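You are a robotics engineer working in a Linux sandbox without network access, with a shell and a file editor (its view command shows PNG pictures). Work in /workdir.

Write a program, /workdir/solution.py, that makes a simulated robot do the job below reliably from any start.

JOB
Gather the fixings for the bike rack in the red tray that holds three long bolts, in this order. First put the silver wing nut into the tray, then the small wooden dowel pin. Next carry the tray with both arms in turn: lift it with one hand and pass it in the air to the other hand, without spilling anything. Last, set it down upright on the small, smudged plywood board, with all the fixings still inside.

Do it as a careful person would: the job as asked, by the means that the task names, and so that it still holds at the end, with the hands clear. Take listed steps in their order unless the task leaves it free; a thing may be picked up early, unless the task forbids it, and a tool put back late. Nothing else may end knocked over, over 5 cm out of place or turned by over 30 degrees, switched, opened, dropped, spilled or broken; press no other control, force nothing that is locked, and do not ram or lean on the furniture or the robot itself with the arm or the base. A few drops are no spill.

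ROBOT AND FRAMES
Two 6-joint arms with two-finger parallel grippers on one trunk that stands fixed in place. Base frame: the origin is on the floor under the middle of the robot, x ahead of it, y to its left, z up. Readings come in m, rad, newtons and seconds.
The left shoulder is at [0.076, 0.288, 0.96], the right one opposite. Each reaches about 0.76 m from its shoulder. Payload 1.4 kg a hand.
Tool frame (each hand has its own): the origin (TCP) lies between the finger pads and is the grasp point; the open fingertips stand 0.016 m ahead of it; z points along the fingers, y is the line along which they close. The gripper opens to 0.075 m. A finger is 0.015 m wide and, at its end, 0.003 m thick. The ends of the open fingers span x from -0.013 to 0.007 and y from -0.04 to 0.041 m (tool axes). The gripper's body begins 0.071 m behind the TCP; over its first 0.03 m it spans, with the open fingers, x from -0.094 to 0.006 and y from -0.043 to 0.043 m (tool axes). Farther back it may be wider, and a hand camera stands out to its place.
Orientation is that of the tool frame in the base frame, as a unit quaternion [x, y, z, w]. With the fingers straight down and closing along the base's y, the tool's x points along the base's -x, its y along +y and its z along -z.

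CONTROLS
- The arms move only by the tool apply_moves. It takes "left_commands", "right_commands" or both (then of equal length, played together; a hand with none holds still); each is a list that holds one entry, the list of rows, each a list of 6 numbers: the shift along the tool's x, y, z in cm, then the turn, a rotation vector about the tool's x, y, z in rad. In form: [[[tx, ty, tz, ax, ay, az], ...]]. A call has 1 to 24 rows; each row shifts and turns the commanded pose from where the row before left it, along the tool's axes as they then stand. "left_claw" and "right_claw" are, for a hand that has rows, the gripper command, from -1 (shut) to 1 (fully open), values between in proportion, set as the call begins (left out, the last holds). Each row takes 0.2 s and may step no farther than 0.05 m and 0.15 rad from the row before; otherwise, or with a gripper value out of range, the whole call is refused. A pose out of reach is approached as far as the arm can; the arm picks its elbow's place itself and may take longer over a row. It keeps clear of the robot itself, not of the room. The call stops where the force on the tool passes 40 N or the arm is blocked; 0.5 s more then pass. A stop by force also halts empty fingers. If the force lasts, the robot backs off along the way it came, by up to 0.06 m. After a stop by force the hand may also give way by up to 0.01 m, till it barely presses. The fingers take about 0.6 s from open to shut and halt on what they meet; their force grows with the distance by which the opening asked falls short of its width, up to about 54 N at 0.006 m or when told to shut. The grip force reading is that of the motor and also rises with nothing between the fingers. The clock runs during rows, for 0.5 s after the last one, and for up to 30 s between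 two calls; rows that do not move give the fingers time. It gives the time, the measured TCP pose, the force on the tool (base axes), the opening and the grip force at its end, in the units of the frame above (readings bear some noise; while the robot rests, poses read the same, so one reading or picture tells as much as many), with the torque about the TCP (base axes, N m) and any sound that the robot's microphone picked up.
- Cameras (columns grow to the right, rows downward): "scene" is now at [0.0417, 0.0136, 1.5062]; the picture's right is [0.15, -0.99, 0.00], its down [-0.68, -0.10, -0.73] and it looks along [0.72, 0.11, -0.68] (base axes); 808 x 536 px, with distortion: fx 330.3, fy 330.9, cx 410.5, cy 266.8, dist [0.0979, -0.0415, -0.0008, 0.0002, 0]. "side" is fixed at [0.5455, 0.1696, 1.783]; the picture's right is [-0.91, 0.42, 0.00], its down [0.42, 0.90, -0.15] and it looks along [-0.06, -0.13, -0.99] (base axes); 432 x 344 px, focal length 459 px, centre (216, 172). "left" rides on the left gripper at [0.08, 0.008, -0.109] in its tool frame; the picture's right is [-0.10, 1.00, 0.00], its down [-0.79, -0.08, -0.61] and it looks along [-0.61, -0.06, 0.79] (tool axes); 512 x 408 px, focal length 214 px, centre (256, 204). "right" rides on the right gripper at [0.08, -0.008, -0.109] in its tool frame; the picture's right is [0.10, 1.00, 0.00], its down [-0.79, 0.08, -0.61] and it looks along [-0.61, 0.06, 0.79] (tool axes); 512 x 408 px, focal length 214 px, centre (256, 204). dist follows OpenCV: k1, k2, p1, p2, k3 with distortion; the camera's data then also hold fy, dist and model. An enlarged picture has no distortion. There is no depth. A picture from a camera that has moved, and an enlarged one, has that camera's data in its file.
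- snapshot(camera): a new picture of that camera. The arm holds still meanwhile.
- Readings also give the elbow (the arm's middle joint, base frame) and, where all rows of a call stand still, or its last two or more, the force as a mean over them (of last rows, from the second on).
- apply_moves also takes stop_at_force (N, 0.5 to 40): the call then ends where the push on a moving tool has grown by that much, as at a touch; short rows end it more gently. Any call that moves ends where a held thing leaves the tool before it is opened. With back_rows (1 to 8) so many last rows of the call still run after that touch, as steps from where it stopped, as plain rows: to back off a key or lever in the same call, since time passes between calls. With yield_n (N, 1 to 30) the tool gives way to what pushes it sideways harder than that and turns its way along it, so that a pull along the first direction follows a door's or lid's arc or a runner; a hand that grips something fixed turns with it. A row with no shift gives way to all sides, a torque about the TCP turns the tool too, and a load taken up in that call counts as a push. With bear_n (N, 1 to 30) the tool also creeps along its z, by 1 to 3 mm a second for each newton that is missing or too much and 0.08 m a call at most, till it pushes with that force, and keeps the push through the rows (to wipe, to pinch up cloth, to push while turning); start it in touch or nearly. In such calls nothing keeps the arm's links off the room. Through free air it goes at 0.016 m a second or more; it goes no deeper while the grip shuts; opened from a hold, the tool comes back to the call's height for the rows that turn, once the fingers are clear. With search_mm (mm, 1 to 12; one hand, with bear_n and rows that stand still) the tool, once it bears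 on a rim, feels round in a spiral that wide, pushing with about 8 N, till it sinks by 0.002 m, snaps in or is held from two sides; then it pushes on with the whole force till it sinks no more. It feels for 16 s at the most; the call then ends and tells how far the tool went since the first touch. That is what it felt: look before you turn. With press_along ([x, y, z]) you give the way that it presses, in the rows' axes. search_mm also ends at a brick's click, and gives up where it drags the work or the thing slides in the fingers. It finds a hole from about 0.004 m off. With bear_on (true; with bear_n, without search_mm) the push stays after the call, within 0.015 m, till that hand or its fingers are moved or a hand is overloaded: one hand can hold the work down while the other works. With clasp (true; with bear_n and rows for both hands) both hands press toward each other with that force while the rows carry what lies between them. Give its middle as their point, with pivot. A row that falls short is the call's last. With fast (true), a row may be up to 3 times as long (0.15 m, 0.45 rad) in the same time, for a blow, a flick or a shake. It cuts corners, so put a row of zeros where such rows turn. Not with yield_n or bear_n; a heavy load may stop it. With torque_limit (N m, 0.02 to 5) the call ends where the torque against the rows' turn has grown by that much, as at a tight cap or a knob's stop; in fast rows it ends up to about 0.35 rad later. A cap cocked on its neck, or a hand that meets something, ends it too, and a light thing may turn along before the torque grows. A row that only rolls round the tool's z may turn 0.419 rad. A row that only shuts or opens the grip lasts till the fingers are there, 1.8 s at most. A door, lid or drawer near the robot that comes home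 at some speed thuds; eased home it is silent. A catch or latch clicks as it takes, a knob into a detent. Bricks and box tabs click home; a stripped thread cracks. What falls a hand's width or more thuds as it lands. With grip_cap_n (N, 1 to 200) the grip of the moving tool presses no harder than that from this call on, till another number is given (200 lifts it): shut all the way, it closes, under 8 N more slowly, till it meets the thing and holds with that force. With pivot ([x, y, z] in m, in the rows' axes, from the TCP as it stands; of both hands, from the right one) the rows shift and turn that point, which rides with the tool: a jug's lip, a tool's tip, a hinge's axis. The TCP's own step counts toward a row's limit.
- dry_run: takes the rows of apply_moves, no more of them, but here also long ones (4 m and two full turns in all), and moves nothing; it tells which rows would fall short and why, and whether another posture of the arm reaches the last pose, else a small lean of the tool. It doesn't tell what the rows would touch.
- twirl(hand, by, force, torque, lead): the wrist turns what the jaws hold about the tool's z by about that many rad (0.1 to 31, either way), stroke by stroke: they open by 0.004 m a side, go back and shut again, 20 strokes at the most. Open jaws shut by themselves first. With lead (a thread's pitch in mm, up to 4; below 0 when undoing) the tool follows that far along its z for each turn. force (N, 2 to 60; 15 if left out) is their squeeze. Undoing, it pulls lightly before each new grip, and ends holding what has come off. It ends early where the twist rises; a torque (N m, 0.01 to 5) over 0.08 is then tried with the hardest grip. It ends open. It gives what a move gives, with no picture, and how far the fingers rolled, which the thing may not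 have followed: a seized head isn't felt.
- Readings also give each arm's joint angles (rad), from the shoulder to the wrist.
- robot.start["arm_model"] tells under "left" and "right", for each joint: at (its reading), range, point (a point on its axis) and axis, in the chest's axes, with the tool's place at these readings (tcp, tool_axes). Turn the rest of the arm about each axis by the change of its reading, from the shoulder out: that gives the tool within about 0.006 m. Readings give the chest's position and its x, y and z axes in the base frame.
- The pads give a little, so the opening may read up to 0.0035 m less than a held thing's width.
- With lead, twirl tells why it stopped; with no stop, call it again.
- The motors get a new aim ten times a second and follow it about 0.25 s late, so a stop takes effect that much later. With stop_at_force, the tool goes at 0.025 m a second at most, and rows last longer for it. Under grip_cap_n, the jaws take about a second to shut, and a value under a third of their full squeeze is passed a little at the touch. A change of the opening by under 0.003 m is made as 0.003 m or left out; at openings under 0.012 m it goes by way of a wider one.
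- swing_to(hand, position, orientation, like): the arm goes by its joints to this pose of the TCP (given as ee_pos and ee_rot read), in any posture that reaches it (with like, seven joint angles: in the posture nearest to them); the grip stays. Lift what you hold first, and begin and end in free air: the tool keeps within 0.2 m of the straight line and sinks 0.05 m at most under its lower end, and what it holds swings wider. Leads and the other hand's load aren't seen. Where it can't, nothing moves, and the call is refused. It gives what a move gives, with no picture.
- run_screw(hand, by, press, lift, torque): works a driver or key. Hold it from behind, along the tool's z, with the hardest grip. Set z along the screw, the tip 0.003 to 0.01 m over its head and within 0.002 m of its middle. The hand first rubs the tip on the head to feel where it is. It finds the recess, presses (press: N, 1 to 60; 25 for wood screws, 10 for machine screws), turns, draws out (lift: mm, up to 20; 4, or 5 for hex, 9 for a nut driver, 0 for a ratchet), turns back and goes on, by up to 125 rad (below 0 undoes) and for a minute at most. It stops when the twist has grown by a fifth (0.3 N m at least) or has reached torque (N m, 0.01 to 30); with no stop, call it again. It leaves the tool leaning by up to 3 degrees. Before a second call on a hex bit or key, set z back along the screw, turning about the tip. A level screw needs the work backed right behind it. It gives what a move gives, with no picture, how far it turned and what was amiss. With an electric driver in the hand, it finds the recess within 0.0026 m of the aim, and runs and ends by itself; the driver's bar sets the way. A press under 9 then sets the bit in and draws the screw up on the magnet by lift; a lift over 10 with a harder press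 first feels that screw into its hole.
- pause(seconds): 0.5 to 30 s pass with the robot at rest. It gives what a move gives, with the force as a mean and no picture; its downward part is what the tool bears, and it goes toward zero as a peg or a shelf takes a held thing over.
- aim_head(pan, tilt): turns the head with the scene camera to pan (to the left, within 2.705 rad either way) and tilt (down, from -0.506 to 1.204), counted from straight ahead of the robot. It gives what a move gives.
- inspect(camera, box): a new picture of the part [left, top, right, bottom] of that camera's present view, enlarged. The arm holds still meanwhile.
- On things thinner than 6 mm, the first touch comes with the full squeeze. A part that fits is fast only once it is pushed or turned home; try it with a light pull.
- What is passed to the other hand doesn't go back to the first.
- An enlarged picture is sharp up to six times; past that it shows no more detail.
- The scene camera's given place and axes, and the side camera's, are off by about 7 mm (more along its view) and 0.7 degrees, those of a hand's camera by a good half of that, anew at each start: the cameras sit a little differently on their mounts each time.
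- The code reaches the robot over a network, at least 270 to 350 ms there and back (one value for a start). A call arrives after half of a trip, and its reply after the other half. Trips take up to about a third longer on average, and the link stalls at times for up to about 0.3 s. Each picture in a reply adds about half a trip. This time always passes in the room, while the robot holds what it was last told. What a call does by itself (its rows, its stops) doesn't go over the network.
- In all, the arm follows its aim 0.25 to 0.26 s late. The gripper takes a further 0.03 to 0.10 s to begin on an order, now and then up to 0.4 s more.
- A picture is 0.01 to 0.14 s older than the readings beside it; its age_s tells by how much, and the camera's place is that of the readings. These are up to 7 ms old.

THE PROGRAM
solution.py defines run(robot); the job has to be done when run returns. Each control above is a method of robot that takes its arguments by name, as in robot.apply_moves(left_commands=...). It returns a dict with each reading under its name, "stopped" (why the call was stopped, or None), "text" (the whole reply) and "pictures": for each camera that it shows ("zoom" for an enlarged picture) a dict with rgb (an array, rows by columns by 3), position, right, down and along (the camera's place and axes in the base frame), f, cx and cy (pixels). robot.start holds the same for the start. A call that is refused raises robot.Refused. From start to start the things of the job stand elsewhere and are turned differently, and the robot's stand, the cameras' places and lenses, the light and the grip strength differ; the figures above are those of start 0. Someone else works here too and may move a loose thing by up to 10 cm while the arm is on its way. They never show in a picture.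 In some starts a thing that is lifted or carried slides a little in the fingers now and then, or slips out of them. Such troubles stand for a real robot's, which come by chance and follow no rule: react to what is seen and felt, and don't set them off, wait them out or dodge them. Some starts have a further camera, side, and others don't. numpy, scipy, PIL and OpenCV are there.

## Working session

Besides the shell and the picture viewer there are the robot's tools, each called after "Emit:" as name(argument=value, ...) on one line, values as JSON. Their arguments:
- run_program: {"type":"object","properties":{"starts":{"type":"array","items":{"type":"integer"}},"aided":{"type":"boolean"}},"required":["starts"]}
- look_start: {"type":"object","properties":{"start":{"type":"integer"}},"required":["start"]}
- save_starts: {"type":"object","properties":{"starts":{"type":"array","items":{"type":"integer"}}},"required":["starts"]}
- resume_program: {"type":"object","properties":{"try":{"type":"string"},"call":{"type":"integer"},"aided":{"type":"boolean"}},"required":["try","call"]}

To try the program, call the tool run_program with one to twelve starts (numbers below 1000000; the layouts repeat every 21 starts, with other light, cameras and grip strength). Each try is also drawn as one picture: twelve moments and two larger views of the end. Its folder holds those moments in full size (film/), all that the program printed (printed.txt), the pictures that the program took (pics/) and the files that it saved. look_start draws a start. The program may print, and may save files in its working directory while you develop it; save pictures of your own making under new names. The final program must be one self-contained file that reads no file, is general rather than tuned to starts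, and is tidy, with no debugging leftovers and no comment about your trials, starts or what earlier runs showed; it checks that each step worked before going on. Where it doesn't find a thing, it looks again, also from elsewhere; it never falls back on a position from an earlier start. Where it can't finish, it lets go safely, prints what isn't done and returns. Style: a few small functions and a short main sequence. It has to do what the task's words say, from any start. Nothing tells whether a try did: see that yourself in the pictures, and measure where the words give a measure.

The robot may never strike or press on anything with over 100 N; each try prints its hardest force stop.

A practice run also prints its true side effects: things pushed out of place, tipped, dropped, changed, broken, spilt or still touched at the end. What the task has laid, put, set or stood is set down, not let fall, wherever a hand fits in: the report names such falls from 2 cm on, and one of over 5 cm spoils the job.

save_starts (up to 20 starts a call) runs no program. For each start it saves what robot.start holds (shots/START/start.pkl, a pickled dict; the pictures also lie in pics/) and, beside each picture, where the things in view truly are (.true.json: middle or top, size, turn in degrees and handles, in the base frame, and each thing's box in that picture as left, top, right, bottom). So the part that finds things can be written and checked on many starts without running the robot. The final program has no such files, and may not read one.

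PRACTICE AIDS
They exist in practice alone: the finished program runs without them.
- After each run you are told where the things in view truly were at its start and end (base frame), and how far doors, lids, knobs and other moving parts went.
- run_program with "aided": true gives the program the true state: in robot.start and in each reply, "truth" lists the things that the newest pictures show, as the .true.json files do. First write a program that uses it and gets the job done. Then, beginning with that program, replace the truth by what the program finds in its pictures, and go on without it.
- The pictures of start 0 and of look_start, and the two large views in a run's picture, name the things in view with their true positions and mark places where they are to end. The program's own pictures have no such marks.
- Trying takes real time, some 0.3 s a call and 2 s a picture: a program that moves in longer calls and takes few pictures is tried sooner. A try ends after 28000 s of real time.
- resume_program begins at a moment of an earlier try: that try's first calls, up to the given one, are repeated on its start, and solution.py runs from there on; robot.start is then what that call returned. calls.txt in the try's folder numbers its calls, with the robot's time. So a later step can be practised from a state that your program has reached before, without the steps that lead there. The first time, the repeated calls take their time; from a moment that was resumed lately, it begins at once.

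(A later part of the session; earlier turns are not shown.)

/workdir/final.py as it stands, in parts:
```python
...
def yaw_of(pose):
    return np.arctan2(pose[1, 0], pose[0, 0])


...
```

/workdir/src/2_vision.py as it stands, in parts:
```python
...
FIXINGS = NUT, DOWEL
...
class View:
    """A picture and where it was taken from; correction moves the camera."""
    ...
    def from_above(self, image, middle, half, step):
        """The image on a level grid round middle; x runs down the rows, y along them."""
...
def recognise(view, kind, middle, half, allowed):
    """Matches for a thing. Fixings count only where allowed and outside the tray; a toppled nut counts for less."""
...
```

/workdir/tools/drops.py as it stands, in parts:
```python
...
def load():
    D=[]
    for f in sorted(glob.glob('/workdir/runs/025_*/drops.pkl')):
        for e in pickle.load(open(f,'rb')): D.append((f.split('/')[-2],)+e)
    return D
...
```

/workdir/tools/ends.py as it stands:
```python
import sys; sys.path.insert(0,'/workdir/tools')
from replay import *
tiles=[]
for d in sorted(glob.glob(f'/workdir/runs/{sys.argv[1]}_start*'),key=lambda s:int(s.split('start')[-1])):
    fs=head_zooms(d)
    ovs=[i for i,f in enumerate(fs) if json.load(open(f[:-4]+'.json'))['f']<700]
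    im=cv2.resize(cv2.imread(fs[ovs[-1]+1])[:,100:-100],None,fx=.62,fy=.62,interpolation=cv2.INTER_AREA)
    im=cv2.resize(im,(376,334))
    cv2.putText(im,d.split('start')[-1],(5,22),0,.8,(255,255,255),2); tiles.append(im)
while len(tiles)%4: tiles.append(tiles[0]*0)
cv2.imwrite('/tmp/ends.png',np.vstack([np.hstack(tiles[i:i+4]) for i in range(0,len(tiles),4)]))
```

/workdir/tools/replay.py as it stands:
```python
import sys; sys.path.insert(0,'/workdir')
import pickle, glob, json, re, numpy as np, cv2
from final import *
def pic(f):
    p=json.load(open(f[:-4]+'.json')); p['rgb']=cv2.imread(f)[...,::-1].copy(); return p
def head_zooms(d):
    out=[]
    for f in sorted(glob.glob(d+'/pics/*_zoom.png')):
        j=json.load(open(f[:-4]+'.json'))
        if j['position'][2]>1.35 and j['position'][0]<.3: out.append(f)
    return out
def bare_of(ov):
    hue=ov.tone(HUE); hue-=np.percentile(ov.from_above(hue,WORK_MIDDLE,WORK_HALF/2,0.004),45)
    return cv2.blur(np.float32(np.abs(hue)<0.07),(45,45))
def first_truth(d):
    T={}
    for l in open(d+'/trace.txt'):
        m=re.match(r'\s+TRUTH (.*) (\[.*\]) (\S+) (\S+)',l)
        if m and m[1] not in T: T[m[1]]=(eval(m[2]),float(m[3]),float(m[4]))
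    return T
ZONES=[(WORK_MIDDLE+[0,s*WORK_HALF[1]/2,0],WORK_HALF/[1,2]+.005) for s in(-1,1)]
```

View /tmp/m.png

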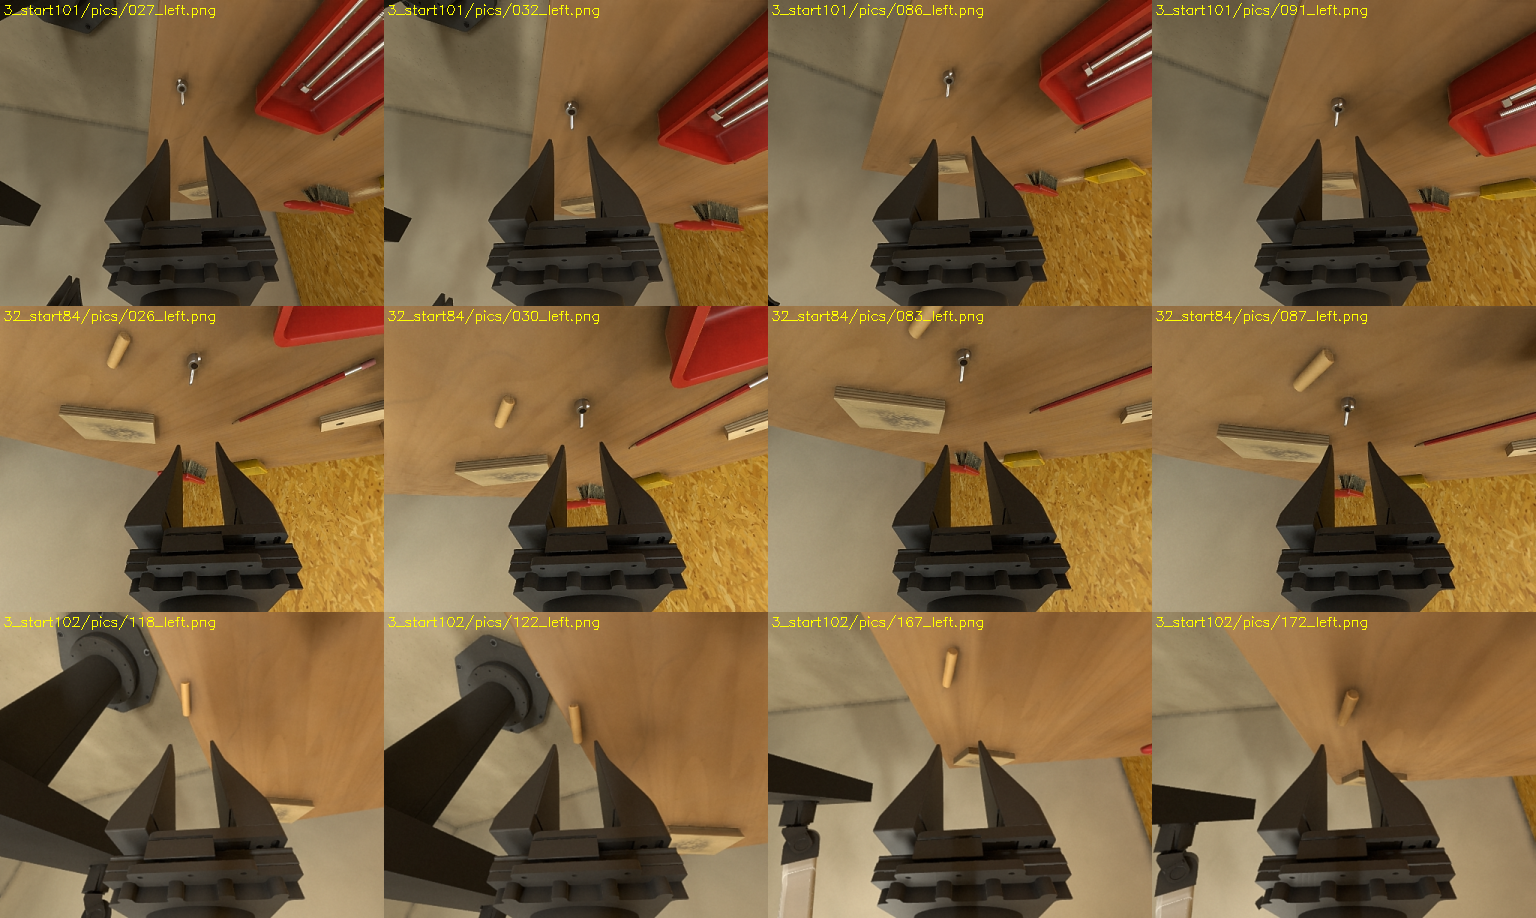

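Emit:
run_program(starts=[105,106,107,108,109,110,111,112,113,114,115,116], aided=false)

```text
start 105: the program ran to its end; ended at 480 s after 374 calls; force stops 0; side effects: none; picture: runs/034_start105/film.png
truly, at the start (base frame, m): wing nut middle [0.604, 0.082, 0.772], turned 129.0 degrees; bolt tray middle [0.587, 0.252, 0.782], turned -117.0 degrees; dowel pin middle [0.549, 0.029, 0.767], turned 102.0 degrees; rough plywood blank middle [0.628, -0.113, 0.771], turned -136.0 degrees; long bolt middle [0.561, 0.262, 0.773], turned -117.0 degrees; long bolt middle [0.588, 0.254, 0.773], turned 63.0 degrees; long bolt middle [0.611, 0.237, 0.773], turned -117.0 degrees
truly, at the end (base frame, m): wing nut middle [0.626, -0.108, 0.789], turned 48.0 degrees; bolt tray middle [0.639, -0.115, 0.8], turned -138.0 degrees; dowel pin middle [0.678, -0.097, 0.798], turned 122.0 degrees; rough plywood blank middle [0.628, -0.113, 0.771], turned -136.0 degrees
truly, parts that move: bench cupboard door turns from 0 (shut) to 105 (open) degrees: 0 at the start, 0 to 0 on the way, 0 at the end
Setback: the dowel pin is no longer where it was
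Done.

start 106: the program ran to its end; ended at 461 s after 352 calls; force stops 0; side effects: none; picture: runs/034_start106/film.png
truly, at the start (base frame, m): wing nut middle [0.535, -0.02, 0.772], turned 59.0 degrees; bolt tray middle [0.56, 0.191, 0.782], turned 67.0 degrees; dowel pin middle [0.423, 0.243, 0.767], turned 57.0 degrees; rough plywood blank middle [0.594, -0.179, 0.771], turned -136.0 degrees; long bolt middle [0.535, 0.204, 0.773], turned 67.0 degrees; long bolt middle [0.559, 0.189, 0.773], turned -113.0 degrees; long bolt middle [0.587, 0.182, 0.773], turned 67.0 degrees
truly, at the end (base frame, m): wing nut middle [0.575, -0.185, 0.794], turned -38.0 degrees; bolt tray middle [0.602, -0.183, 0.8], turned 42.0 degrees; dowel pin middle [0.614, -0.159, 0.794], turned -7.0 degrees; rough plywood blank middle [0.594, -0.179, 0.771], turned -136.0 degrees; plywood strip middle [0.665, 0.583, 0.784], turned -90.0 degrees; plywood strip middle [0.665, 0.584, 0.769], turned -90.0 degrees
truly, parts that move: bench cupboard door turns from 0 (shut) to 105 (open) degrees: 0 at the start, 0 to 0 on the way, 0 at the end; top bench drawer slides from 0 (shut) to 400 (open) mm: 0 at the start, 0 to 0 on the way, 0 at the end
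Done.

start 107: the program ran to its end; ended at 391 s after 299 calls; force stops 0; side effects: none; picture: runs/034_start107/film.png
truly, at the start (base frame, m): wing nut middle [0.567, 0.032, 0.772], turned 12.0 degrees; bolt tray middle [0.674, 0.163, 0.782], turned -97.0 degrees; dowel pin middle [0.55, 0.241, 0.767], turned 32.0 degrees; rough plywood blank middle [0.543, -0.076, 0.771], turned -3.0 degrees; long bolt middle [0.646, 0.164, 0.773], turned -97.0 degrees; long bolt middle [0.674, 0.165, 0.773], turned 83.0 degrees
truly, at the end (base frame, m): wing nut middle [0.568, -0.055, 0.795], turned -59.0 degrees; bolt tray middle [0.548, -0.074, 0.8], turned -164.0 degrees; dowel pin middle [0.567, -0.073, 0.794], turned -27.0 degrees; rough plywood blank middle [0.543, -0.076, 0.771], turned -3.0 degrees
truly, parts that move: top bench drawer slides from 0 (shut) to 400 (open) mm: 0 at the start, 0 to 0 on the way, 0 at the end; bench cupboard door turns from 0 (shut) to 105 (open) degrees: 0 at the start, 0 to 0 on the way, 0 at the end
Done.

start 108: the program ran to its end; ended at 416 s after 307 calls; force stops 0; side effects: none; picture: runs/034_start108/film.png
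truly, at the start (base frame, m): wing nut middle [0.545, -0.044, 0.772], turned -48.0 degrees; bolt tray middle [0.629, 0.117, 0.782], turned -95.0 degrees; dowel pin middle [0.459, -0.017, 0.767], turned -15.0 degrees; rough plywood blank middle [0.509, -0.27, 0.771], turned -71.0 degrees; long bolt middle [0.601, 0.117, 0.773], turned -95.0 degrees; long bolt middle [0.629, 0.119, 0.773], turned 85.0 degrees; long bolt middle [0.657, 0.112, 0.773], turned -95.0 degrees
truly, at the end (base frame, m): wing nut middle [0.489, -0.253, 0.793], turned 15.0 degrees; bolt tray middle [0.512, -0.272, 0.8], turned -71.0 degrees; dowel pin middle [0.527, -0.279, 0.798], turned -14.0 degrees; rough plywood blank middle [0.509, -0.27, 0.771], turned -71.0 degrees; long bolt middle [0.478, -0.284, 0.791], turned -77.0 degrees; long bolt middle [0.515, -0.267, 0.791], turned 108.0 degrees; long bolt middle [0.533, -0.268, 0.791], turned -77.0 degrees
truly, parts that move: bench cupboard door turns from 0 (shut) to 105 (open) degrees: 0 at the start, 0 to 0 on the way, 0 at the end; top bench drawer slides from 0 (shut) to 400 (open) mm: 0 at the start, 0 to 0 on the way, 0 at the end
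Setback: the wing nut is no longer where it was
Done.

start 109: the program ran to its end; ended at 438 s after 321 calls; force stops 0; side effects: none; picture: runs/034_start109/film.png
truly, at the start (base frame, m): wing nut middle [0.537, -0.03, 0.772], turned 125.0 degrees; bolt tray middle [0.583, 0.14, 0.782], turned 101.0 degrees; dowel pin middle [0.486, 0.16, 0.767], turned 62.0 degrees; rough plywood blank middle [0.496, -0.163, 0.771], turned -8.0 degrees; long bolt middle [0.555, 0.137, 0.773], turned 101.0 degrees; long bolt middle [0.584, 0.137, 0.773], turned -79.0 degrees; long bolt middle [0.61, 0.148, 0.773], turned 101.0 degrees
truly, at the end (base frame, m): wing nut middle [0.515, -0.145, 0.793], turned -127.0 degrees; bolt tray middle [0.491, -0.162, 0.8], turned 166.0 degrees; dowel pin middle [0.453, -0.167, 0.789], turned 178.0 degrees; rough plywood blank middle [0.496, -0.163, 0.771], turned -8.0 degrees; long bolt middle [0.488, -0.184, 0.791], turned 172.0 degrees; long bolt middle [0.496, -0.16, 0.791], turned -10.0 degrees
truly, parts that move: bench cupboard door turns from 0 (shut) to 105 (open) degrees: 0 at the start, 0 to 0 on the way, 0 at the end
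Setback: the red tray slipped out of the left hand
Done.

start 110: the program ran to its end; ended at 416 s after 302 calls; force stops 0; side effects: none; picture: runs/034_start110/film.png
truly, at the start (base frame, m): wing nut middle [0.456, 0.103, 0.772], turned 95.0 degrees; bolt tray middle [0.597, 0.149, 0.782], turned -172.0 degrees; dowel pin middle [0.461, 0.305, 0.767], turned 133.0 degrees; rough plywood blank middle [0.583, -0.113, 0.771], turned -50.0 degrees; long bolt middle [0.599, 0.149, 0.773], turned 8.0 degrees; long bolt middle [0.591, 0.176, 0.773], turned -172.0 degrees; long bolt middle [0.599, 0.121, 0.773], turned -172.0 degrees
truly, at the end (base frame, m): wing nut middle [0.585, -0.087, 0.793], turned 142.0 degrees; bolt tray middle [0.584, -0.112, 0.8], turned 130.0 degrees; dowel pin middle [0.581, -0.118, 0.789], turned 124.0 degrees; rough plywood blank middle [0.583, -0.113, 0.771], turned -50.0 degrees
truly, parts that move: bench cupboard door turns from 0 (shut) to 105 (open) degrees: 0 at the start, 0 to 0 on the way, 0 at the end; top bench drawer slides from 0 (shut) to 400 (open) mm: 0 at the start, 0 to 0 on the way, 0 at the end
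Done.

start 111: the program ran to its end; ended at 421 s after 320 calls; force stops 0; side effects: none; picture: runs/034_start111/film.png
truly, at the start (base frame, m): wing nut middle [0.533, 0.016, 0.772], turned 109.0 degrees; bolt tray middle [0.581, 0.208, 0.782], turned 50.0 degrees; dowel pin middle [0.457, 0.164, 0.767], turned -132.0 degrees; rough plywood blank middle [0.568, -0.145, 0.771], turned 160.0 degrees; long bolt middle [0.561, 0.228, 0.773], turned 50.0 degrees; long bolt middle [0.579, 0.206, 0.773], turned -130.0 degrees; long bolt middle [0.604, 0.192, 0.773], turned 50.0 degrees
truly, at the end (base frame, m): wing nut middle [0.561, -0.172, 0.791], turned -150.0 degrees; bolt tray middle [0.569, -0.146, 0.8], turned 136.0 degrees; dowel pin middle [0.592, -0.144, 0.798], turned 47.0 degrees; rough plywood blank middle [0.568, -0.145, 0.771], turned 160.0 degrees
truly, parts that move: bench cupboard door turns from 0 (shut) to 105 (open) degrees: 0 at the start, 0 to 0 on the way, 0 at the end
Done.

start 112: the program ran to its end; ended at 369 s after 263 calls; force stops 0; side effects: none; picture: runs/034_start112/film.png
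truly, at the start (base frame, m): wing nut middle [0.397, 0.062, 0.772], turned -68.0 degrees; bolt tray middle [0.548, 0.168, 0.782], turned -26.0 degrees; dowel pin middle [0.401, 0.177, 0.767], turned -32.0 degrees; rough plywood blank middle [0.494, -0.114, 0.771], turned 148.0 degrees; long bolt middle [0.538, 0.142, 0.773], turned -26.0 degrees; long bolt middle [0.546, 0.169, 0.773], turned 154.0 degrees; long bolt middle [0.563, 0.192, 0.773], turned -26.0 degrees
truly, at the end (base frame, m): wing nut middle [0.493, -0.088, 0.793], turned -60.0 degrees; bolt tray middle [0.501, -0.116, 0.8], turned -32.0 degrees; dowel pin middle [0.474, -0.121, 0.789], turned -36.0 degrees; rough plywood blank middle [0.494, -0.114, 0.771], turned 148.0 degrees; plywood strip middle [0.665, 0.641, 0.784], turned -90.0 degrees; plywood strip middle [0.665, 0.642, 0.769], turned -90.0 degrees
truly, parts that move: bench cupboard door turns from 0 (shut) to 105 (open) degrees: 0 at the start, 0 to 0 on the way, 0 at the end; top bench drawer slides from 0 (shut) to 400 (open) mm: 0 at the start, 0 to 0 on the way, 0 at the end
Done.

start 113: the program ran to its end; ended at 336 s after 250 calls; force stops 0; side effects: none; picture: runs/034_start113/film.png
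truly, at the start (base frame, m): wing nut middle [0.464, 0.092, 0.772], turned 157.0 degrees; bolt tray middle [0.483, 0.217, 0.782], turned 177.0 degrees; dowel pin middle [0.553, 0.048, 0.767], turned 121.0 degrees; rough plywood blank middle [0.557, -0.278, 0.771], turned 47.0 degrees; long bolt middle [0.479, 0.189, 0.773], turned 177.0 degrees; long bolt middle [0.485, 0.217, 0.773], turned -3.0 degrees; long bolt middle [0.482, 0.245, 0.773], turned 177.0 degrees
truly, at the end (base frame, m): wing nut middle [0.588, -0.274, 0.793], turned 15.0 degrees; bolt tray middle [0.558, -0.277, 0.8], turned 47.0 degrees; dowel pin middle [0.572, -0.247, 0.789], turned 38.0 degrees; rough plywood blank middle [0.557, -0.278, 0.771], turned 47.0 degrees; long bolt middle [0.579, -0.299, 0.791], turned 45.0 degrees; long bolt middle [0.539, -0.254, 0.791], turned 46.0 degrees; long bolt middle [0.561, -0.283, 0.791], turned -137.0 degrees
truly, parts that move: bench cupboard door turns from 0 (shut) to 105 (open) degrees: 0 at the start, 0 to 0 on the way, 0 at the end; top bench drawer slides from 0 (shut) to 400 (open) mm: 0 at the start, 0 to 0 on the way, 0 at the end
Done.

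start 114: the program ran to its end; ended at 416 s after 319 calls; force stops 0; side effects: none; picture: runs/034_start114/film.png
truly, at the start (base frame, m): wing nut middle [0.549, 0.133, 0.772], turned 110.0 degrees; bolt tray middle [0.66, 0.236, 0.782], turned 176.0 degrees; dowel pin middle [0.49, 0.228, 0.767], turned -67.0 degrees; rough plywood blank middle [0.63, -0.046, 0.771], turned -110.0 degrees
truly, at the end (base frame, m): wing nut middle [0.648, -0.043, 0.793], turned 76.0 degrees; bolt tray middle [0.631, -0.05, 0.8], turned 68.0 degrees; dowel pin middle [0.622, -0.031, 0.789], turned -126.0 degrees; rough plywood blank middle [0.63, -0.046, 0.771], turned -109.0 degrees
truly, parts that move: bench cupboard door turns from 0 (shut) to 105 (open) degrees: 0 at the start, 0 to 0 on the way, 0 at the end; top bench drawer slides from 0 (shut) to 400 (open) mm: 0 at the start, 0 to 0 on the way, 0 at the end
Done.

start 115: the program ran to its end; ended at 413 s after 317 calls; force stops 0; side effects: none; picture: runs/034_start115/film.png
truly, at the start (base frame, m): wing nut middle [0.46, -0.036, 0.772], turned -16.0 degrees; bolt tray middle [0.562, 0.147, 0.782], turned 0.0 degrees; dowel pin middle [0.439, 0.25, 0.767], turned 74.0 degrees; rough plywood blank middle [0.574, -0.201, 0.771], turned -51.0 degrees; long bolt middle [0.565, 0.175, 0.773], turned 0.0 degrees; long bolt middle [0.56, 0.147, 0.773], turned 180.0 degrees; long bolt middle [0.564, 0.119, 0.773], turned 0.0 degrees
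truly, at the end (base frame, m): wing nut middle [0.582, -0.18, 0.793], turned -41.0 degrees; bolt tray middle [0.582, -0.201, 0.8], turned -52.0 degrees; dowel pin middle [0.591, -0.231, 0.789], turned 120.0 degrees; rough plywood blank middle [0.574, -0.201, 0.771], turned -51.0 degrees; long bolt middle [0.556, -0.224, 0.791], turned -60.0 degrees
truly, parts that move: bench cupboard door turns from 0 (shut) to 105 (open) degrees: 0 at the start, 0 to 0 on the way, 0 at the end; top bench drawer slides from 0 (shut) to 400 (open) mm: 0 at the start, 0 to 0 on the way, 0 at the end
Setback: the left hand missed the dowel pin
Done.

start 116: the program ran to its end; ended at 417 s after 308 calls; force stops 0; side effects: none; picture: runs/034_start116/film.png
truly, at the start (base frame, m): wing nut middle [0.543, 0.11, 0.772], turned 65.0 degrees; bolt tray middle [0.525, 0.307, 0.782], turned -127.0 degrees; dowel pin middle [0.505, 0.082, 0.767], turned 81.0 degrees; rough plywood blank middle [0.492, -0.063, 0.771], turned 27.0 degrees; long bolt middle [0.501, 0.322, 0.773], turned -127.0 degrees; long bolt middle [0.527, 0.309, 0.773], turned 53.0 degrees; long bolt middle [0.546, 0.288, 0.773], turned -127.0 degrees
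truly, at the end (base frame, m): wing nut middle [0.469, -0.054, 0.793], turned 82.0 degrees; bolt tray middle [0.496, -0.062, 0.8], turned -154.0 degrees; dowel pin middle [0.497, -0.052, 0.795], turned 136.0 degrees; rough plywood blank middle [0.492, -0.063, 0.771], turned 27.0 degrees; plywood strip middle [0.681, 0.546, 0.784], turned -90.0 degrees; plywood strip middle [0.681, 0.547, 0.769], turned -90.0 degrees
truly, parts that move: top bench drawer slides from 0 (shut) to 400 (open) mm: 0 at the start, 0 to 0 on the way, 0 at the end; bench cupboard door turns from 0 (shut) to 105 (open) degrees: 0 at the start, 0 to 0 on the way, 0 at the end
Setback: the wing nut is no longer where it was
Done.
```

```bash
cd /workdir; python3 tools/ends.py 034; grep -n "left the tool\|stopped" runs/034_start109/calls.txt | head; sed -n 195,235p runs/034_start109/calls.txt | cut -c1-150; ls runs/034_start109/film; ls runs/034_start109/pics | grep png | tr '\n' ' '
```

```text
195 269.8 s apply_moves
196 270.8 s apply_moves
197 271.9 s apply_moves
198 272.9 s apply_moves
199 274.0 s apply_moves
200 278.8 s apply_moves
201 279.9 s apply_moves
202 280.9 s apply_moves
203 281.3 s inspect
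204 282.1 s inspect
205 282.7 s inspect
206 283.3 s inspect
207 287.9 s inspect
208 288.4 s inspect
209 292.2 s apply_moves
210 296.7 s apply_moves
211 297.7 s apply_moves
212 298.0 s snapshot
213 299.4 s apply_moves
214 300.4 s apply_moves
215 300.8 s snapshot
216 302.1 s apply_moves
217 303.1 s apply_moves
218 304.2 s apply_moves
219 305.3 s apply_moves
220 306.3 s apply_moves
221 307.4 s apply_moves
222 308.5 s apply_moves
223 309.6 s apply_moves
224 310.8 s apply_moves
225 311.9 s apply_moves
226 312.9 s apply_moves
227 314.0 s apply_moves
228 315.3 s apply_moves
229 316.3 s apply_moves
230 317.4 s apply_moves
231 318.5 s apply_moves
232 319.5 s apply_moves
233 320.9 s apply_moves
234 322.4 s apply_moves
235 323.8 s apply_moves
00_0s.png
01_23s.png
02_50s.png
03_72s.png
04_93s.png
05_119s.png
06_155s.png
07_192s.png
08_243s.png
09_303s.png
10_374s.png
11_438s.png
000_left.png 000_right.png 000_scene.png 000_side.png 003_zoom.png 007_zoom.png 010_scene.png 011_zoom.png 012_zoom.png 013_zoom.png 014_zoom.png 015_zoom.png 017_zoom.png 021_left.png 028_left.png 032_left.png 059_left.png 103_zoom.png 104_zoom.png 105_zoom.png 106_zoom.png 107_zoom.png 109_zoom.png 110_zoom.png 111_zoom.png 115_left.png 124_left.png 129_left.png 151_left.png 182_zoom.png 183_zoom.png 184_zoom.png 185_zoom.png 186_zoom.png 187_zoom.png 188_zoom.png 189_zoom.png 190_zoom.png 191_zoom.png 196_left.png 198_left.png 236_zoom.png 237_zoom.png 238_zoom.png 239_zoom.png 240_zoom.png 242_zoom.png 246_left.png 249_left.png 274_left.png 275_zoom.png 279_left.png 280_zoom.png 282_right.png 284_right.png 304_zoom.png 314_right.png 315_zoom.png 319_zoom.png 320_right.png 321_zoom.png 323_zoom.png 339_zoom.png 340_zoom.png 356_zoom.png 357_zoom.png 358_zoom.png 359_zoom.png 360_zoom.png 361_zoom.png 362_zoom.png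 
```

View /tmp/ends.png

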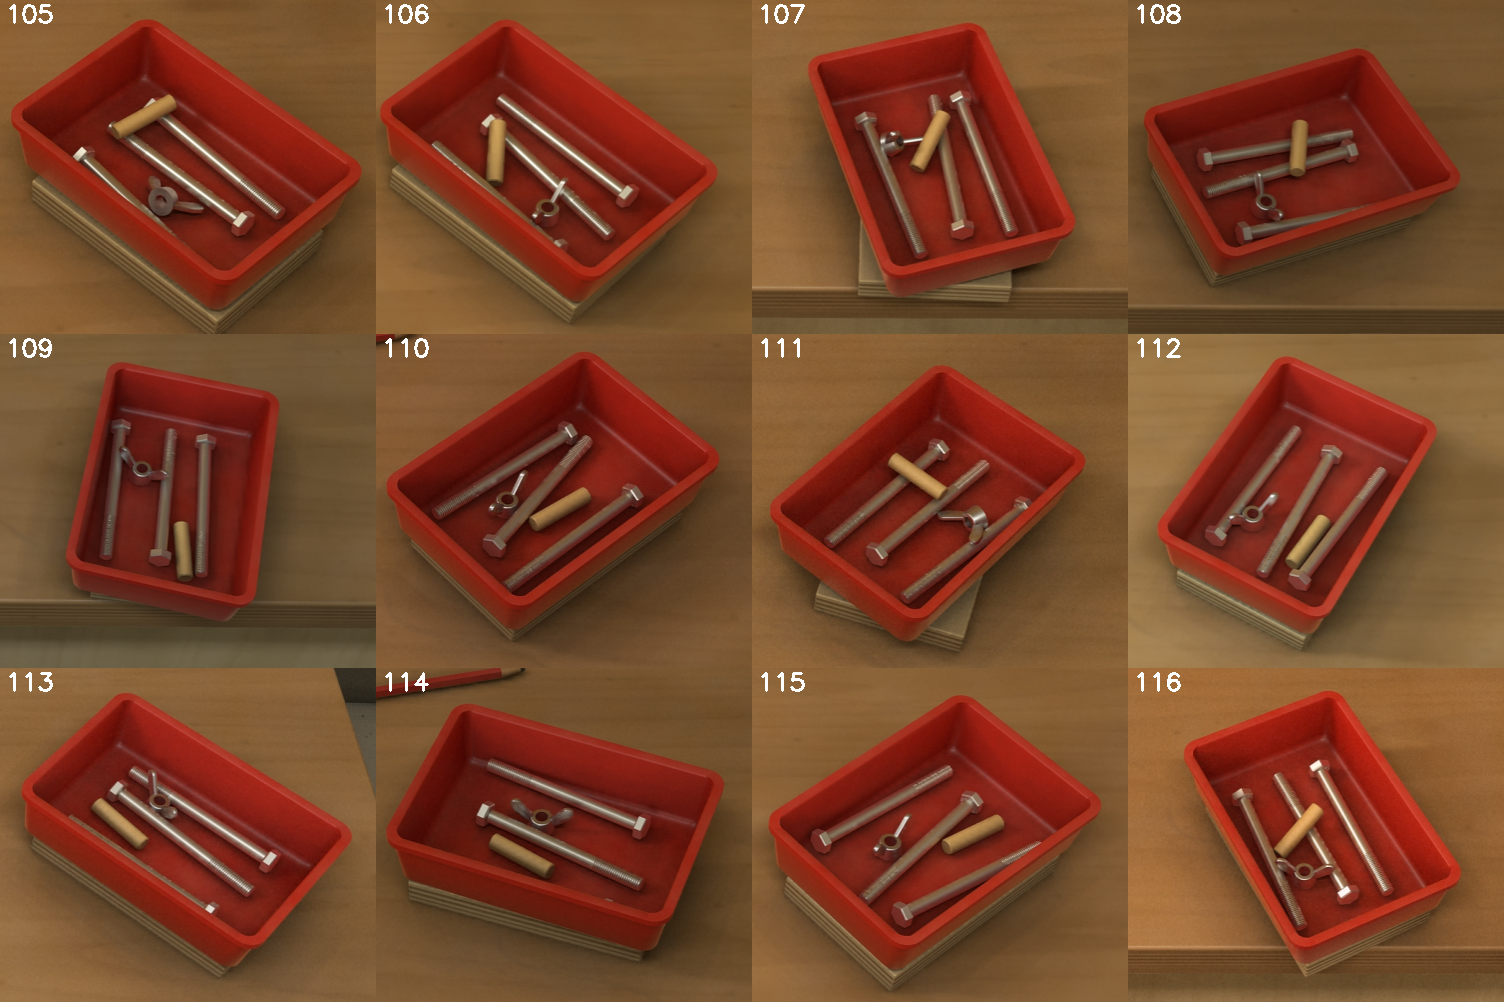

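View /workdir/runs/034_start109/film.png

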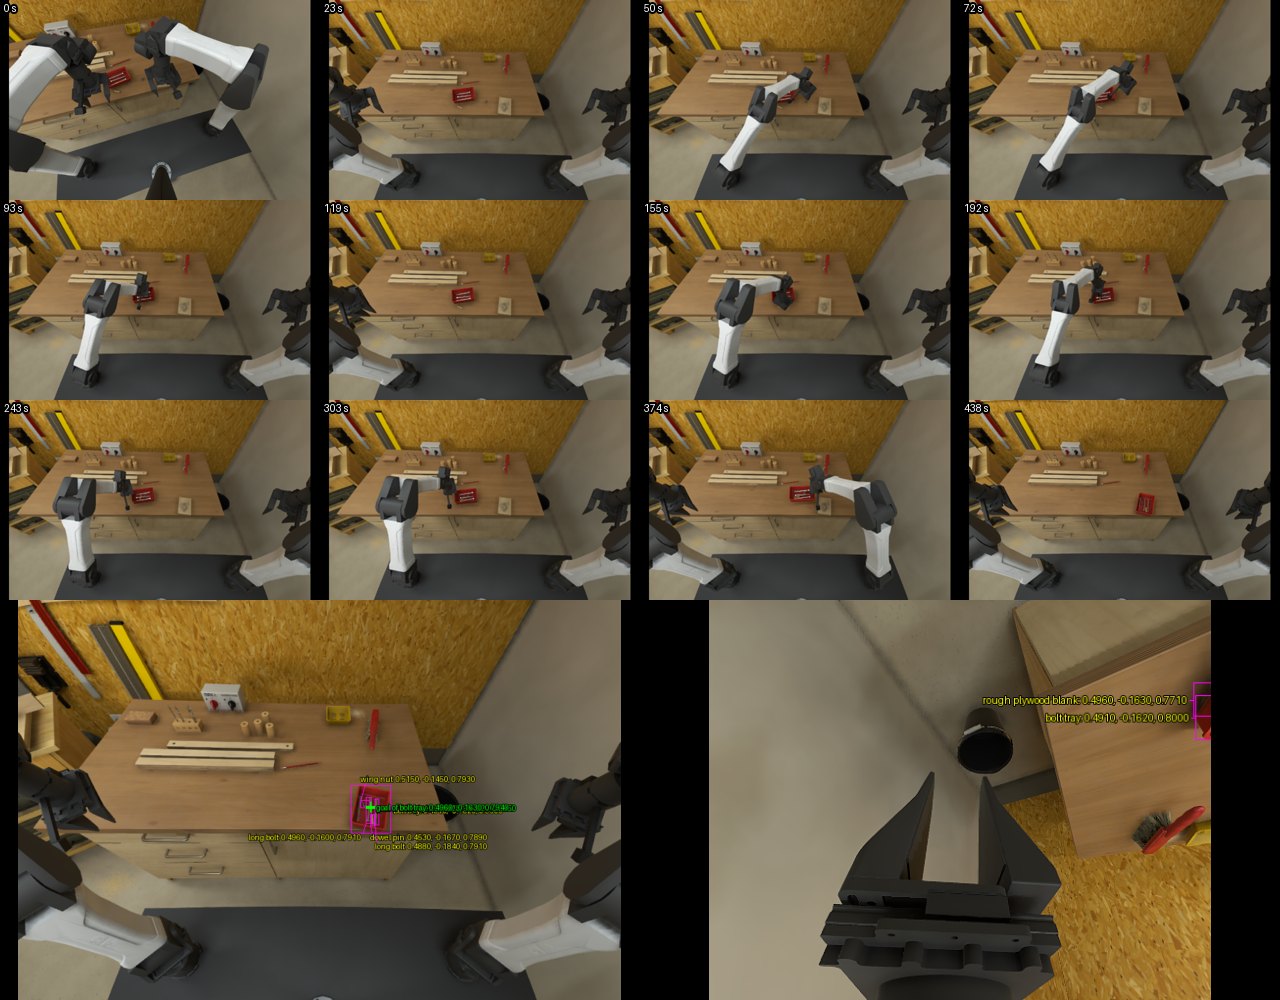

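Emit:
run_program(starts=[117,118,119,120,121,122,123,124,125,53,54,55], aided=false)

```text
start 117: the program ran to its end; ended at 355 s after 282 calls; force stops 0; side effects: none; picture: runs/035_start117/film.png
truly, at the start (base frame, m): wing nut middle [0.543, -0.012, 0.772], turned 8.0 degrees; bolt tray middle [0.605, 0.214, 0.782], turned 95.0 degrees; dowel pin middle [0.465, 0.225, 0.767], turned -31.0 degrees; rough plywood blank middle [0.5, -0.274, 0.771], turned -143.0 degrees; long bolt middle [0.577, 0.214, 0.773], turned 96.0 degrees; long bolt middle [0.605, 0.212, 0.773], turned -84.0 degrees; long bolt middle [0.633, 0.219, 0.773], turned 96.0 degrees
truly, at the end (base frame, m): wing nut middle [0.498, -0.3, 0.793], turned -66.0 degrees; bolt tray middle [0.507, -0.274, 0.8], turned 36.0 degrees; dowel pin middle [0.53, -0.235, 0.798], turned -69.0 degrees; rough plywood blank middle [0.5, -0.274, 0.771], turned -143.0 degrees; long bolt middle [0.526, -0.3, 0.791], turned 39.0 degrees; long bolt middle [0.503, -0.274, 0.791], turned -146.0 degrees; long bolt middle [0.491, -0.251, 0.79], turned 42.0 degrees
truly, parts that move: bench cupboard door turns from 0 (shut) to 105 (open) degrees: 0 at the start, 0 to 0 on the way, 0 at the end; top bench drawer slides from 0 (shut) to 400 (open) mm: 0 at the start, 0 to 0 on the way, 0 at the end
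Done.

start 118: the program ran to its end; ended at 331 s after 263 calls; force stops 0; side effects: none; picture: runs/035_start118/film.png
truly, at the start (base frame, m): wing nut middle [0.407, 0.059, 0.772], turned 4.0 degrees; bolt tray middle [0.528, 0.351, 0.782], turned -75.0 degrees; dowel pin middle [0.426, 0.214, 0.767], turned 146.0 degrees; rough plywood blank middle [0.43, -0.123, 0.771], turned 78.0 degrees; long bolt middle [0.502, 0.341, 0.773], turned -75.0 degrees; long bolt middle [0.527, 0.353, 0.773], turned 105.0 degrees; long bolt middle [0.556, 0.356, 0.773], turned -75.0 degrees
truly, at the end (base frame, m): wing nut middle [0.446, -0.145, 0.793], turned -39.0 degrees; bolt tray middle [0.436, -0.121, 0.8], turned -103.0 degrees; dowel pin middle [0.417, -0.13, 0.798], turned 138.0 degrees; rough plywood blank middle [0.43, -0.123, 0.771], turned 78.0 degrees; plywood strip middle [0.665, 0.675, 0.784], turned -90.0 degrees
truly, parts that move: bench cupboard door turns from 0 (shut) to 105 (open) degrees: 0 at the start, 0 to 0 on the way, 0 at the end; top bench drawer slides from 0 (shut) to 400 (open) mm: 0 at the start, 0 to 0 on the way, 0 at the end
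Done.

start 119: the program ran to its end; ended at 423 s after 315 calls; force stops 0; side effects: none; picture: runs/035_start119/film.png
truly, at the start (base frame, m): wing nut middle [0.575, -0.058, 0.772], turned -55.0 degrees; bolt tray middle [0.528, 0.114, 0.782], turned 0.0 degrees; dowel pin middle [0.471, 0.2, 0.767], turned 159.0 degrees; rough plywood blank middle [0.636, -0.23, 0.771], turned -86.0 degrees; long bolt middle [0.53, 0.142, 0.773], turned 0.0 degrees; long bolt middle [0.526, 0.114, 0.773], turned 180.0 degrees; long bolt middle [0.53, 0.086, 0.773], turned 0.0 degrees
truly, at the end (base frame, m): wing nut middle [0.652, -0.21, 0.793], turned -63.0 degrees; bolt tray middle [0.64, -0.23, 0.8], turned -77.0 degrees; dowel pin middle [0.635, -0.256, 0.789], turned 95.0 degrees; rough plywood blank middle [0.636, -0.23, 0.771], turned -86.0 degrees
truly, parts that move: bench cupboard door turns from 0 (shut) to 105 (open) degrees: 0 at the start, 0 to 0 on the way, 0 at the end; top bench drawer slides from 0 (shut) to 400 (open) mm: 0 at the start, 0 to 0 on the way, 0 at the end
Setback: the wing nut is no longer where it was
Done.

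start 120: the program ran to its end; ended at 354 s after 260 calls; force stops 0; side effects: none; picture: runs/035_start120/film.png
truly, at the start (base frame, m): wing nut middle [0.465, 0.072, 0.772], turned 63.0 degrees; bolt tray middle [0.58, 0.164, 0.782], turned -104.0 degrees; dowel pin middle [0.449, 0.222, 0.767], turned 73.0 degrees; rough plywood blank middle [0.533, -0.188, 0.771], turned -107.0 degrees; long bolt middle [0.552, 0.168, 0.773], turned -104.0 degrees; long bolt middle [0.581, 0.166, 0.773], turned 76.0 degrees; long bolt middle [0.607, 0.155, 0.773], turned -104.0 degrees
truly, at the end (base frame, m): wing nut middle [0.525, -0.157, 0.794], turned 152.0 degrees; bolt tray middle [0.537, -0.189, 0.8], turned -107.0 degrees; dowel pin middle [0.562, -0.17, 0.795], turned 17.0 degrees; rough plywood blank middle [0.533, -0.188, 0.771], turned -107.0 degrees
truly, parts that move: bench cupboard door turns from 0 (shut) to 105 (open) degrees: 0 at the start, 0 to 0 on the way, 0 at the end; top bench drawer slides from 0 (shut) to 400 (open) mm: 0 at the start, 0 to 0 on the way, 0 at the end
Done.

start 121: the program ran to its end; ended at 404 s after 318 calls; force stops 0; side effects: none; picture: runs/035_start121/film.png
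truly, at the start (base frame, m): wing nut middle [0.588, 0.138, 0.772], turned -124.0 degrees; bolt tray middle [0.579, 0.284, 0.782], turned -64.0 degrees; dowel pin middle [0.467, 0.234, 0.767], turned -83.0 degrees; rough plywood blank middle [0.586, -0.107, 0.771], turned 56.0 degrees; long bolt middle [0.555, 0.27, 0.773], turned -64.0 degrees; long bolt middle [0.578, 0.286, 0.773], turned 116.0 degrees; long bolt middle [0.605, 0.294, 0.773], turned -64.0 degrees
truly, at the end (base frame, m): wing nut middle [0.599, -0.116, 0.793], turned 143.0 degrees; bolt tray middle [0.589, -0.107, 0.8], turned -124.0 degrees; dowel pin middle [0.589, -0.081, 0.798], turned -55.0 degrees; rough plywood blank middle [0.586, -0.107, 0.771], turned 56.0 degrees
truly, parts that move: top bench drawer slides from 0 (shut) to 400 (open) mm: 0 at the start, 0 to 0 on the way, 0 at the end; bench cupboard door turns from 0 (shut) to 105 (open) degrees: 0 at the start, 0 to 0 on the way, 0 at the end
Setback: the left hand missed the dowel pin
Done.

start 122: the program ran to its end; ended at 452 s after 328 calls; force stops 0; side effects: none; picture: runs/035_start122/film.png
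truly, at the start (base frame, m): wing nut middle [0.517, 0.092, 0.772], turned -70.0 degrees; bolt tray middle [0.664, 0.182, 0.782], turned -96.0 degrees; dowel pin middle [0.511, 0.21, 0.767], turned 1.0 degrees; rough plywood blank middle [0.658, -0.207, 0.771], turned 43.0 degrees; long bolt middle [0.636, 0.182, 0.773], turned -96.0 degrees; long bolt middle [0.664, 0.184, 0.773], turned 84.0 degrees
truly, at the end (base frame, m): wing nut middle [0.67, -0.183, 0.793], turned -65.0 degrees; bolt tray middle [0.663, -0.209, 0.8], turned -139.0 degrees; dowel pin middle [0.648, -0.214, 0.794], turned -66.0 degrees; rough plywood blank middle [0.658, -0.207, 0.771], turned 43.0 degrees
truly, parts that move: bench cupboard door turns from 0 (shut) to 105 (open) degrees: 0 at the start, 0 to 0 on the way, 0 at the end; top bench drawer slides from 0 (shut) to 400 (open) mm: 0 at the start, 0 to 0 on the way, 0 at the end
Done.

start 123: the program ran to its end; ended at 414 s after 303 calls; force stops 0; side effects: none; picture: runs/035_start123/film.png
truly, at the start (base frame, m): wing nut middle [0.485, -0.04, 0.772], turned -93.0 degrees; bolt tray middle [0.591, 0.16, 0.782], turned 121.0 degrees; dowel pin middle [0.439, 0.017, 0.767], turned -110.0 degrees; rough plywood blank middle [0.54, -0.323, 0.771], turned -30.0 degrees; long bolt middle [0.566, 0.148, 0.773], turned 121.0 degrees; long bolt middle [0.592, 0.158, 0.773], turned -59.0 degrees; long bolt middle [0.614, 0.176, 0.773], turned 121.0 degrees
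truly, at the end (base frame, m): wing nut middle [0.557, -0.351, 0.794], turned -93.0 degrees; bolt tray middle [0.543, -0.324, 0.8], turned -10.0 degrees; dowel pin middle [0.563, -0.316, 0.789], turned -18.0 degrees; rough plywood blank middle [0.541, -0.323, 0.771], turned -30.0 degrees; long bolt middle [0.54, -0.363, 0.791], turned -17.0 degrees; long bolt middle [0.538, -0.326, 0.791], turned 163.0 degrees; long bolt middle [0.552, -0.293, 0.791], turned -7.0 degrees
truly, parts that move: bench cupboard door turns from 0 (shut) to 105 (open) degrees: 0 at the start, 0 to 0 on the way, 0 at the end
Done.

start 124: the program ran to its end; ended at 374 s after 276 calls; force stops 0; side effects: none; picture: runs/035_start124/film.png
truly, at the start (base frame, m): wing nut middle [0.497, 0.273, 0.772], turned 99.0 degrees; bolt tray middle [0.592, 0.115, 0.782], turned -168.0 degrees; dowel pin middle [0.514, 0.364, 0.767], turned -14.0 degrees; rough plywood blank middle [0.648, -0.106, 0.771], turned -19.0 degrees; long bolt middle [0.584, 0.142, 0.773], turned -168.0 degrees; long bolt middle [0.595, 0.087, 0.773], turned -168.0 degrees; long bolt middle [0.594, 0.115, 0.773], turned 12.0 degrees
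truly, at the end (base frame, m): wing nut middle [0.64, -0.082, 0.793], turned -23.0 degrees; bolt tray middle [0.648, -0.104, 0.8], turned 159.0 degrees; dowel pin middle [0.631, -0.101, 0.789], turned -25.0 degrees; rough plywood blank middle [0.648, -0.106, 0.771], turned -19.0 degrees
truly, parts that move: top bench drawer slides from 0 (shut) to 400 (open) mm: 0 at the start, 0 to 0 on the way, 0 at the end; bench cupboard door turns from 0 (shut) to 105 (open) degrees: 0 at the start, 0 to 0 on the way, 0 at the end
Done.

start 125: the program ran to its end; ended at 426 s after 315 calls; force stops 0; side effects: none; picture: runs/035_start125/film.png
truly, at the start (base frame, m): wing nut middle [0.536, 0.082, 0.772], turned -27.0 degrees; bolt tray middle [0.448, 0.343, 0.782], turned 67.0 degrees; dowel pin middle [0.503, 0.177, 0.767], turned -147.0 degrees; rough plywood blank middle [0.425, -0.151, 0.771], turned -100.0 degrees; long bolt middle [0.423, 0.356, 0.773], turned 67.0 degrees; long bolt middle [0.447, 0.341, 0.773], turned -113.0 degrees; long bolt middle [0.475, 0.334, 0.773], turned 67.0 degrees
truly, at the end (base frame, m): wing nut middle [0.416, -0.17, 0.793], turned 82.0 degrees; bolt tray middle [0.432, -0.152, 0.8], turned 79.0 degrees; dowel pin middle [0.45, -0.162, 0.794], turned -54.0 degrees; rough plywood blank middle [0.425, -0.151, 0.771], turned -100.0 degrees; long bolt middle [0.398, -0.142, 0.791], turned 73.0 degrees; long bolt middle [0.429, -0.16, 0.791], turned -99.0 degrees; plywood strip middle [0.665, 0.612, 0.784], turned -90.0 degrees; long bolt middle [0.468, -0.154, 0.791], turned 80.0 degrees; plywood strip middle [0.665, 0.613, 0.769], turned -90.0 degrees
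truly, parts that move: top bench drawer slides from 0 (shut) to 400 (open) mm: 0 at the start, 0 to 0 on the way, 0 at the end; bench cupboard door turns from 0 (shut) to 105 (open) degrees: 0 at the start, 0 to 0 on the way, 0 at the end
Setback: the dowel pin is no longer where it was
Done.

start 53: the program ran to its end; ended at 416 s after 291 calls; force stops 0; side effects: none; picture: runs/035_start53/film.png
truly, at the start (base frame, m): wing nut middle [0.543, 0.11, 0.772], turned 65.0 degrees; bolt tray middle [0.525, 0.307, 0.782], turned -127.0 degrees; dowel pin middle [0.505, 0.082, 0.767], turned 81.0 degrees; rough plywood blank middle [0.492, -0.063, 0.771], turned 27.0 degrees; long bolt middle [0.501, 0.322, 0.773], turned -127.0 degrees; long bolt middle [0.527, 0.309, 0.773], turned 53.0 degrees; long bolt middle [0.546, 0.288, 0.773], turned -127.0 degrees
truly, at the end (base frame, m): wing nut middle [0.49, -0.043, 0.793], turned 29.0 degrees; bolt tray middle [0.499, -0.06, 0.8], turned -153.0 degrees; dowel pin middle [0.526, -0.053, 0.795], turned 109.0 degrees; rough plywood blank middle [0.492, -0.063, 0.771], turned 27.0 degrees; plywood strip middle [0.681, 0.546, 0.784], turned -90.0 degrees
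truly, parts that move: bench cupboard door turns from 0 (shut) to 105 (open) degrees: 0 at the start, 0 to 0 on the way, 0 at the end; top bench drawer slides from 0 (shut) to 400 (open) mm: 0 at the start, 0 to 0 on the way, 0 at the end
Setback: the wing nut is no longer where it was
Done.

start 54: the program ran to its end; ended at 401 s after 309 calls; force stops 0; side effects: none; picture: runs/035_start54/film.png
truly, at the start (base frame, m): wing nut middle [0.543, -0.012, 0.772], turned 8.0 degrees; bolt tray middle [0.605, 0.214, 0.782], turned 95.0 degrees; dowel pin middle [0.465, 0.225, 0.767], turned -31.0 degrees; rough plywood blank middle [0.5, -0.274, 0.771], turned -143.0 degrees; long bolt middle [0.577, 0.214, 0.773], turned 95.0 degrees; long bolt middle [0.605, 0.211, 0.773], turned -85.0 degrees; long bolt middle [0.633, 0.219, 0.773], turned 95.0 degrees
truly, at the end (base frame, m): wing nut middle [0.496, -0.304, 0.793], turned -68.0 degrees; bolt tray middle [0.505, -0.278, 0.8], turned 36.0 degrees; dowel pin middle [0.533, -0.239, 0.798], turned -68.0 degrees; rough plywood blank middle [0.5, -0.274, 0.771], turned -143.0 degrees; long bolt middle [0.527, -0.303, 0.791], turned 38.0 degrees; long bolt middle [0.505, -0.279, 0.791], turned -148.0 degrees; long bolt middle [0.489, -0.252, 0.791], turned 37.0 degrees
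truly, parts that move: bench cupboard door turns from 0 (shut) to 105 (open) degrees: 0 at the start, 0 to 0 on the way, 0 at the end; top bench drawer slides from 0 (shut) to 400 (open) mm: 0 at the start, 0 to 0 on the way, 0 at the end
Setback: the dowel pin is no longer where it was
Done.

start 55: the program ran to its end; ended at 370 s after 281 calls; force stops 0; side effects: none; picture: runs/035_start55/film.png
truly, at the start (base frame, m): wing nut middle [0.407, 0.059, 0.772], turned 4.0 degrees; bolt tray middle [0.528, 0.351, 0.782], turned -75.0 degrees; dowel pin middle [0.426, 0.214, 0.767], turned 146.0 degrees; rough plywood blank middle [0.43, -0.123, 0.771], turned 78.0 degrees; long bolt middle [0.502, 0.341, 0.773], turned -75.0 degrees; long bolt middle [0.527, 0.353, 0.773], turned 105.0 degrees; long bolt middle [0.556, 0.356, 0.773], turned -75.0 degrees
truly, at the end (base frame, m): wing nut middle [0.431, -0.152, 0.789], turned -83.0 degrees; bolt tray middle [0.433, -0.121, 0.8], turned -103.0 degrees; dowel pin middle [0.437, -0.079, 0.797], turned 176.0 degrees; rough plywood blank middle [0.43, -0.123, 0.771], turned 78.0 degrees; plywood strip middle [0.665, 0.675, 0.784], turned -90.0 degrees
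truly, parts that move: top bench drawer slides from 0 (shut) to 400 (open) mm: 0 at the start, 0 to 0 on the way, 0 at the end; bench cupboard door turns from 0 (shut) to 105 (open) degrees: 0 at the start, 0 to 0 on the way, 0 at the end
Done.
```

```bash
cd /workdir; cat > tools/moved.py <<'EOF'
import sys; sys.path.insert(0,'/workdir/tools')
from replay import *
for run in sys.argv[1:]:
  for d in sorted(glob.glob(f'/workdir/runs/{run}_start*')):
    txt=[l.strip() for l in open(d+'/printed.txt') if 'Setback' in l]
    for kind in FIXINGS:
        if not any(kind.name in t for t in txt): continue
        seq=[]
        for f in head_zooms(d):
            j=json.load(open(f[:-4]+'.json'))
            if j['f']<700: ov=View(pic(f)); bare=bare_of(ov); continue
            if not 0.85<j['f']/ov.picture['f']/1.915<1.08: continue
            v=View(pic(f)); m,h=ZONES[int(j['cx']>400)]
            sc,q=max(recognise(v,kind,m,h,ov.from_above(bare,m,h,kind.step)>.4),key=lambda e:e[0])
            if sc>.77:
                if not seq or np.linalg.norm(q[:2,3]-seq[-1][0])>.006: seq.append((q[:2,3],round(np.degrees(yaw_of(q))),f[-12:-9]))
        print(d.split('/')[-1],[t[9:] for t in txt if kind.name in t],[(n,p.round(3).tolist(),a) for p,a,n in seq],[round(1000*np.linalg.norm(a[0]-b[0])) for a,b in zip(seq,seq[1:])],flush=True)
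EOF
python3 tools/moved.py 034 035; python3 tools/ends.py 035
```

```text
034_start105 ['the dowel pin is no longer where it was'] [('014', [0.553, 0.037], 104), ('132', [0.484, 0.091], 112)] [88]
034_start108 ['the wing nut is no longer where it was'] [('013', [0.522, -0.035], 132), ('052', [0.453, -0.077], 134), ('289', [0.507, -0.109], 2), ('310', [0.561, -0.324], -21)] [81, 62, 222]
034_start115 ['the left hand missed the dowel pin'] [('018', [0.445, 0.243], 72), ('149', [0.501, 0.294], 78)] [76]
034_start116 ['the wing nut is no longer where it was'] [('014', [0.537, 0.119], 64), ('048', [0.626, 0.131], 77), ('306', [0.633, -0.09], 40), ('311', [0.605, -0.087], 40), ('327', [0.557, -0.074], 42)] [89, 221, 28, 50]
035_start119 ['the wing nut is no longer where it was'] [('013', [0.581, -0.05], 142), ('050', [0.572, -0.119], 160)] [69]
035_start121 ['the left hand missed the dowel pin'] [('014', [0.47, 0.23], 98), ('155', [0.492, 0.15], 99)] [82]
035_start125 ['the dowel pin is no longer where it was'] [('014', [0.509, 0.183], 32), ('131', [0.546, 0.14], 46)] [57]
035_start53 ['the wing nut is no longer where it was'] [('014', [0.553, 0.109], 63), ('048', [0.597, 0.148], 66), ('278', [0.475, -0.126], 1), ('293', [0.622, -0.081], 44), ('297', [0.603, -0.074], 42)] [58, 300, 154, 21]
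035_start54 ['the dowel pin is no longer where it was'] [('016', [0.457, 0.223], 151), ('139', [0.452, 0.167], 147)] [56]
```

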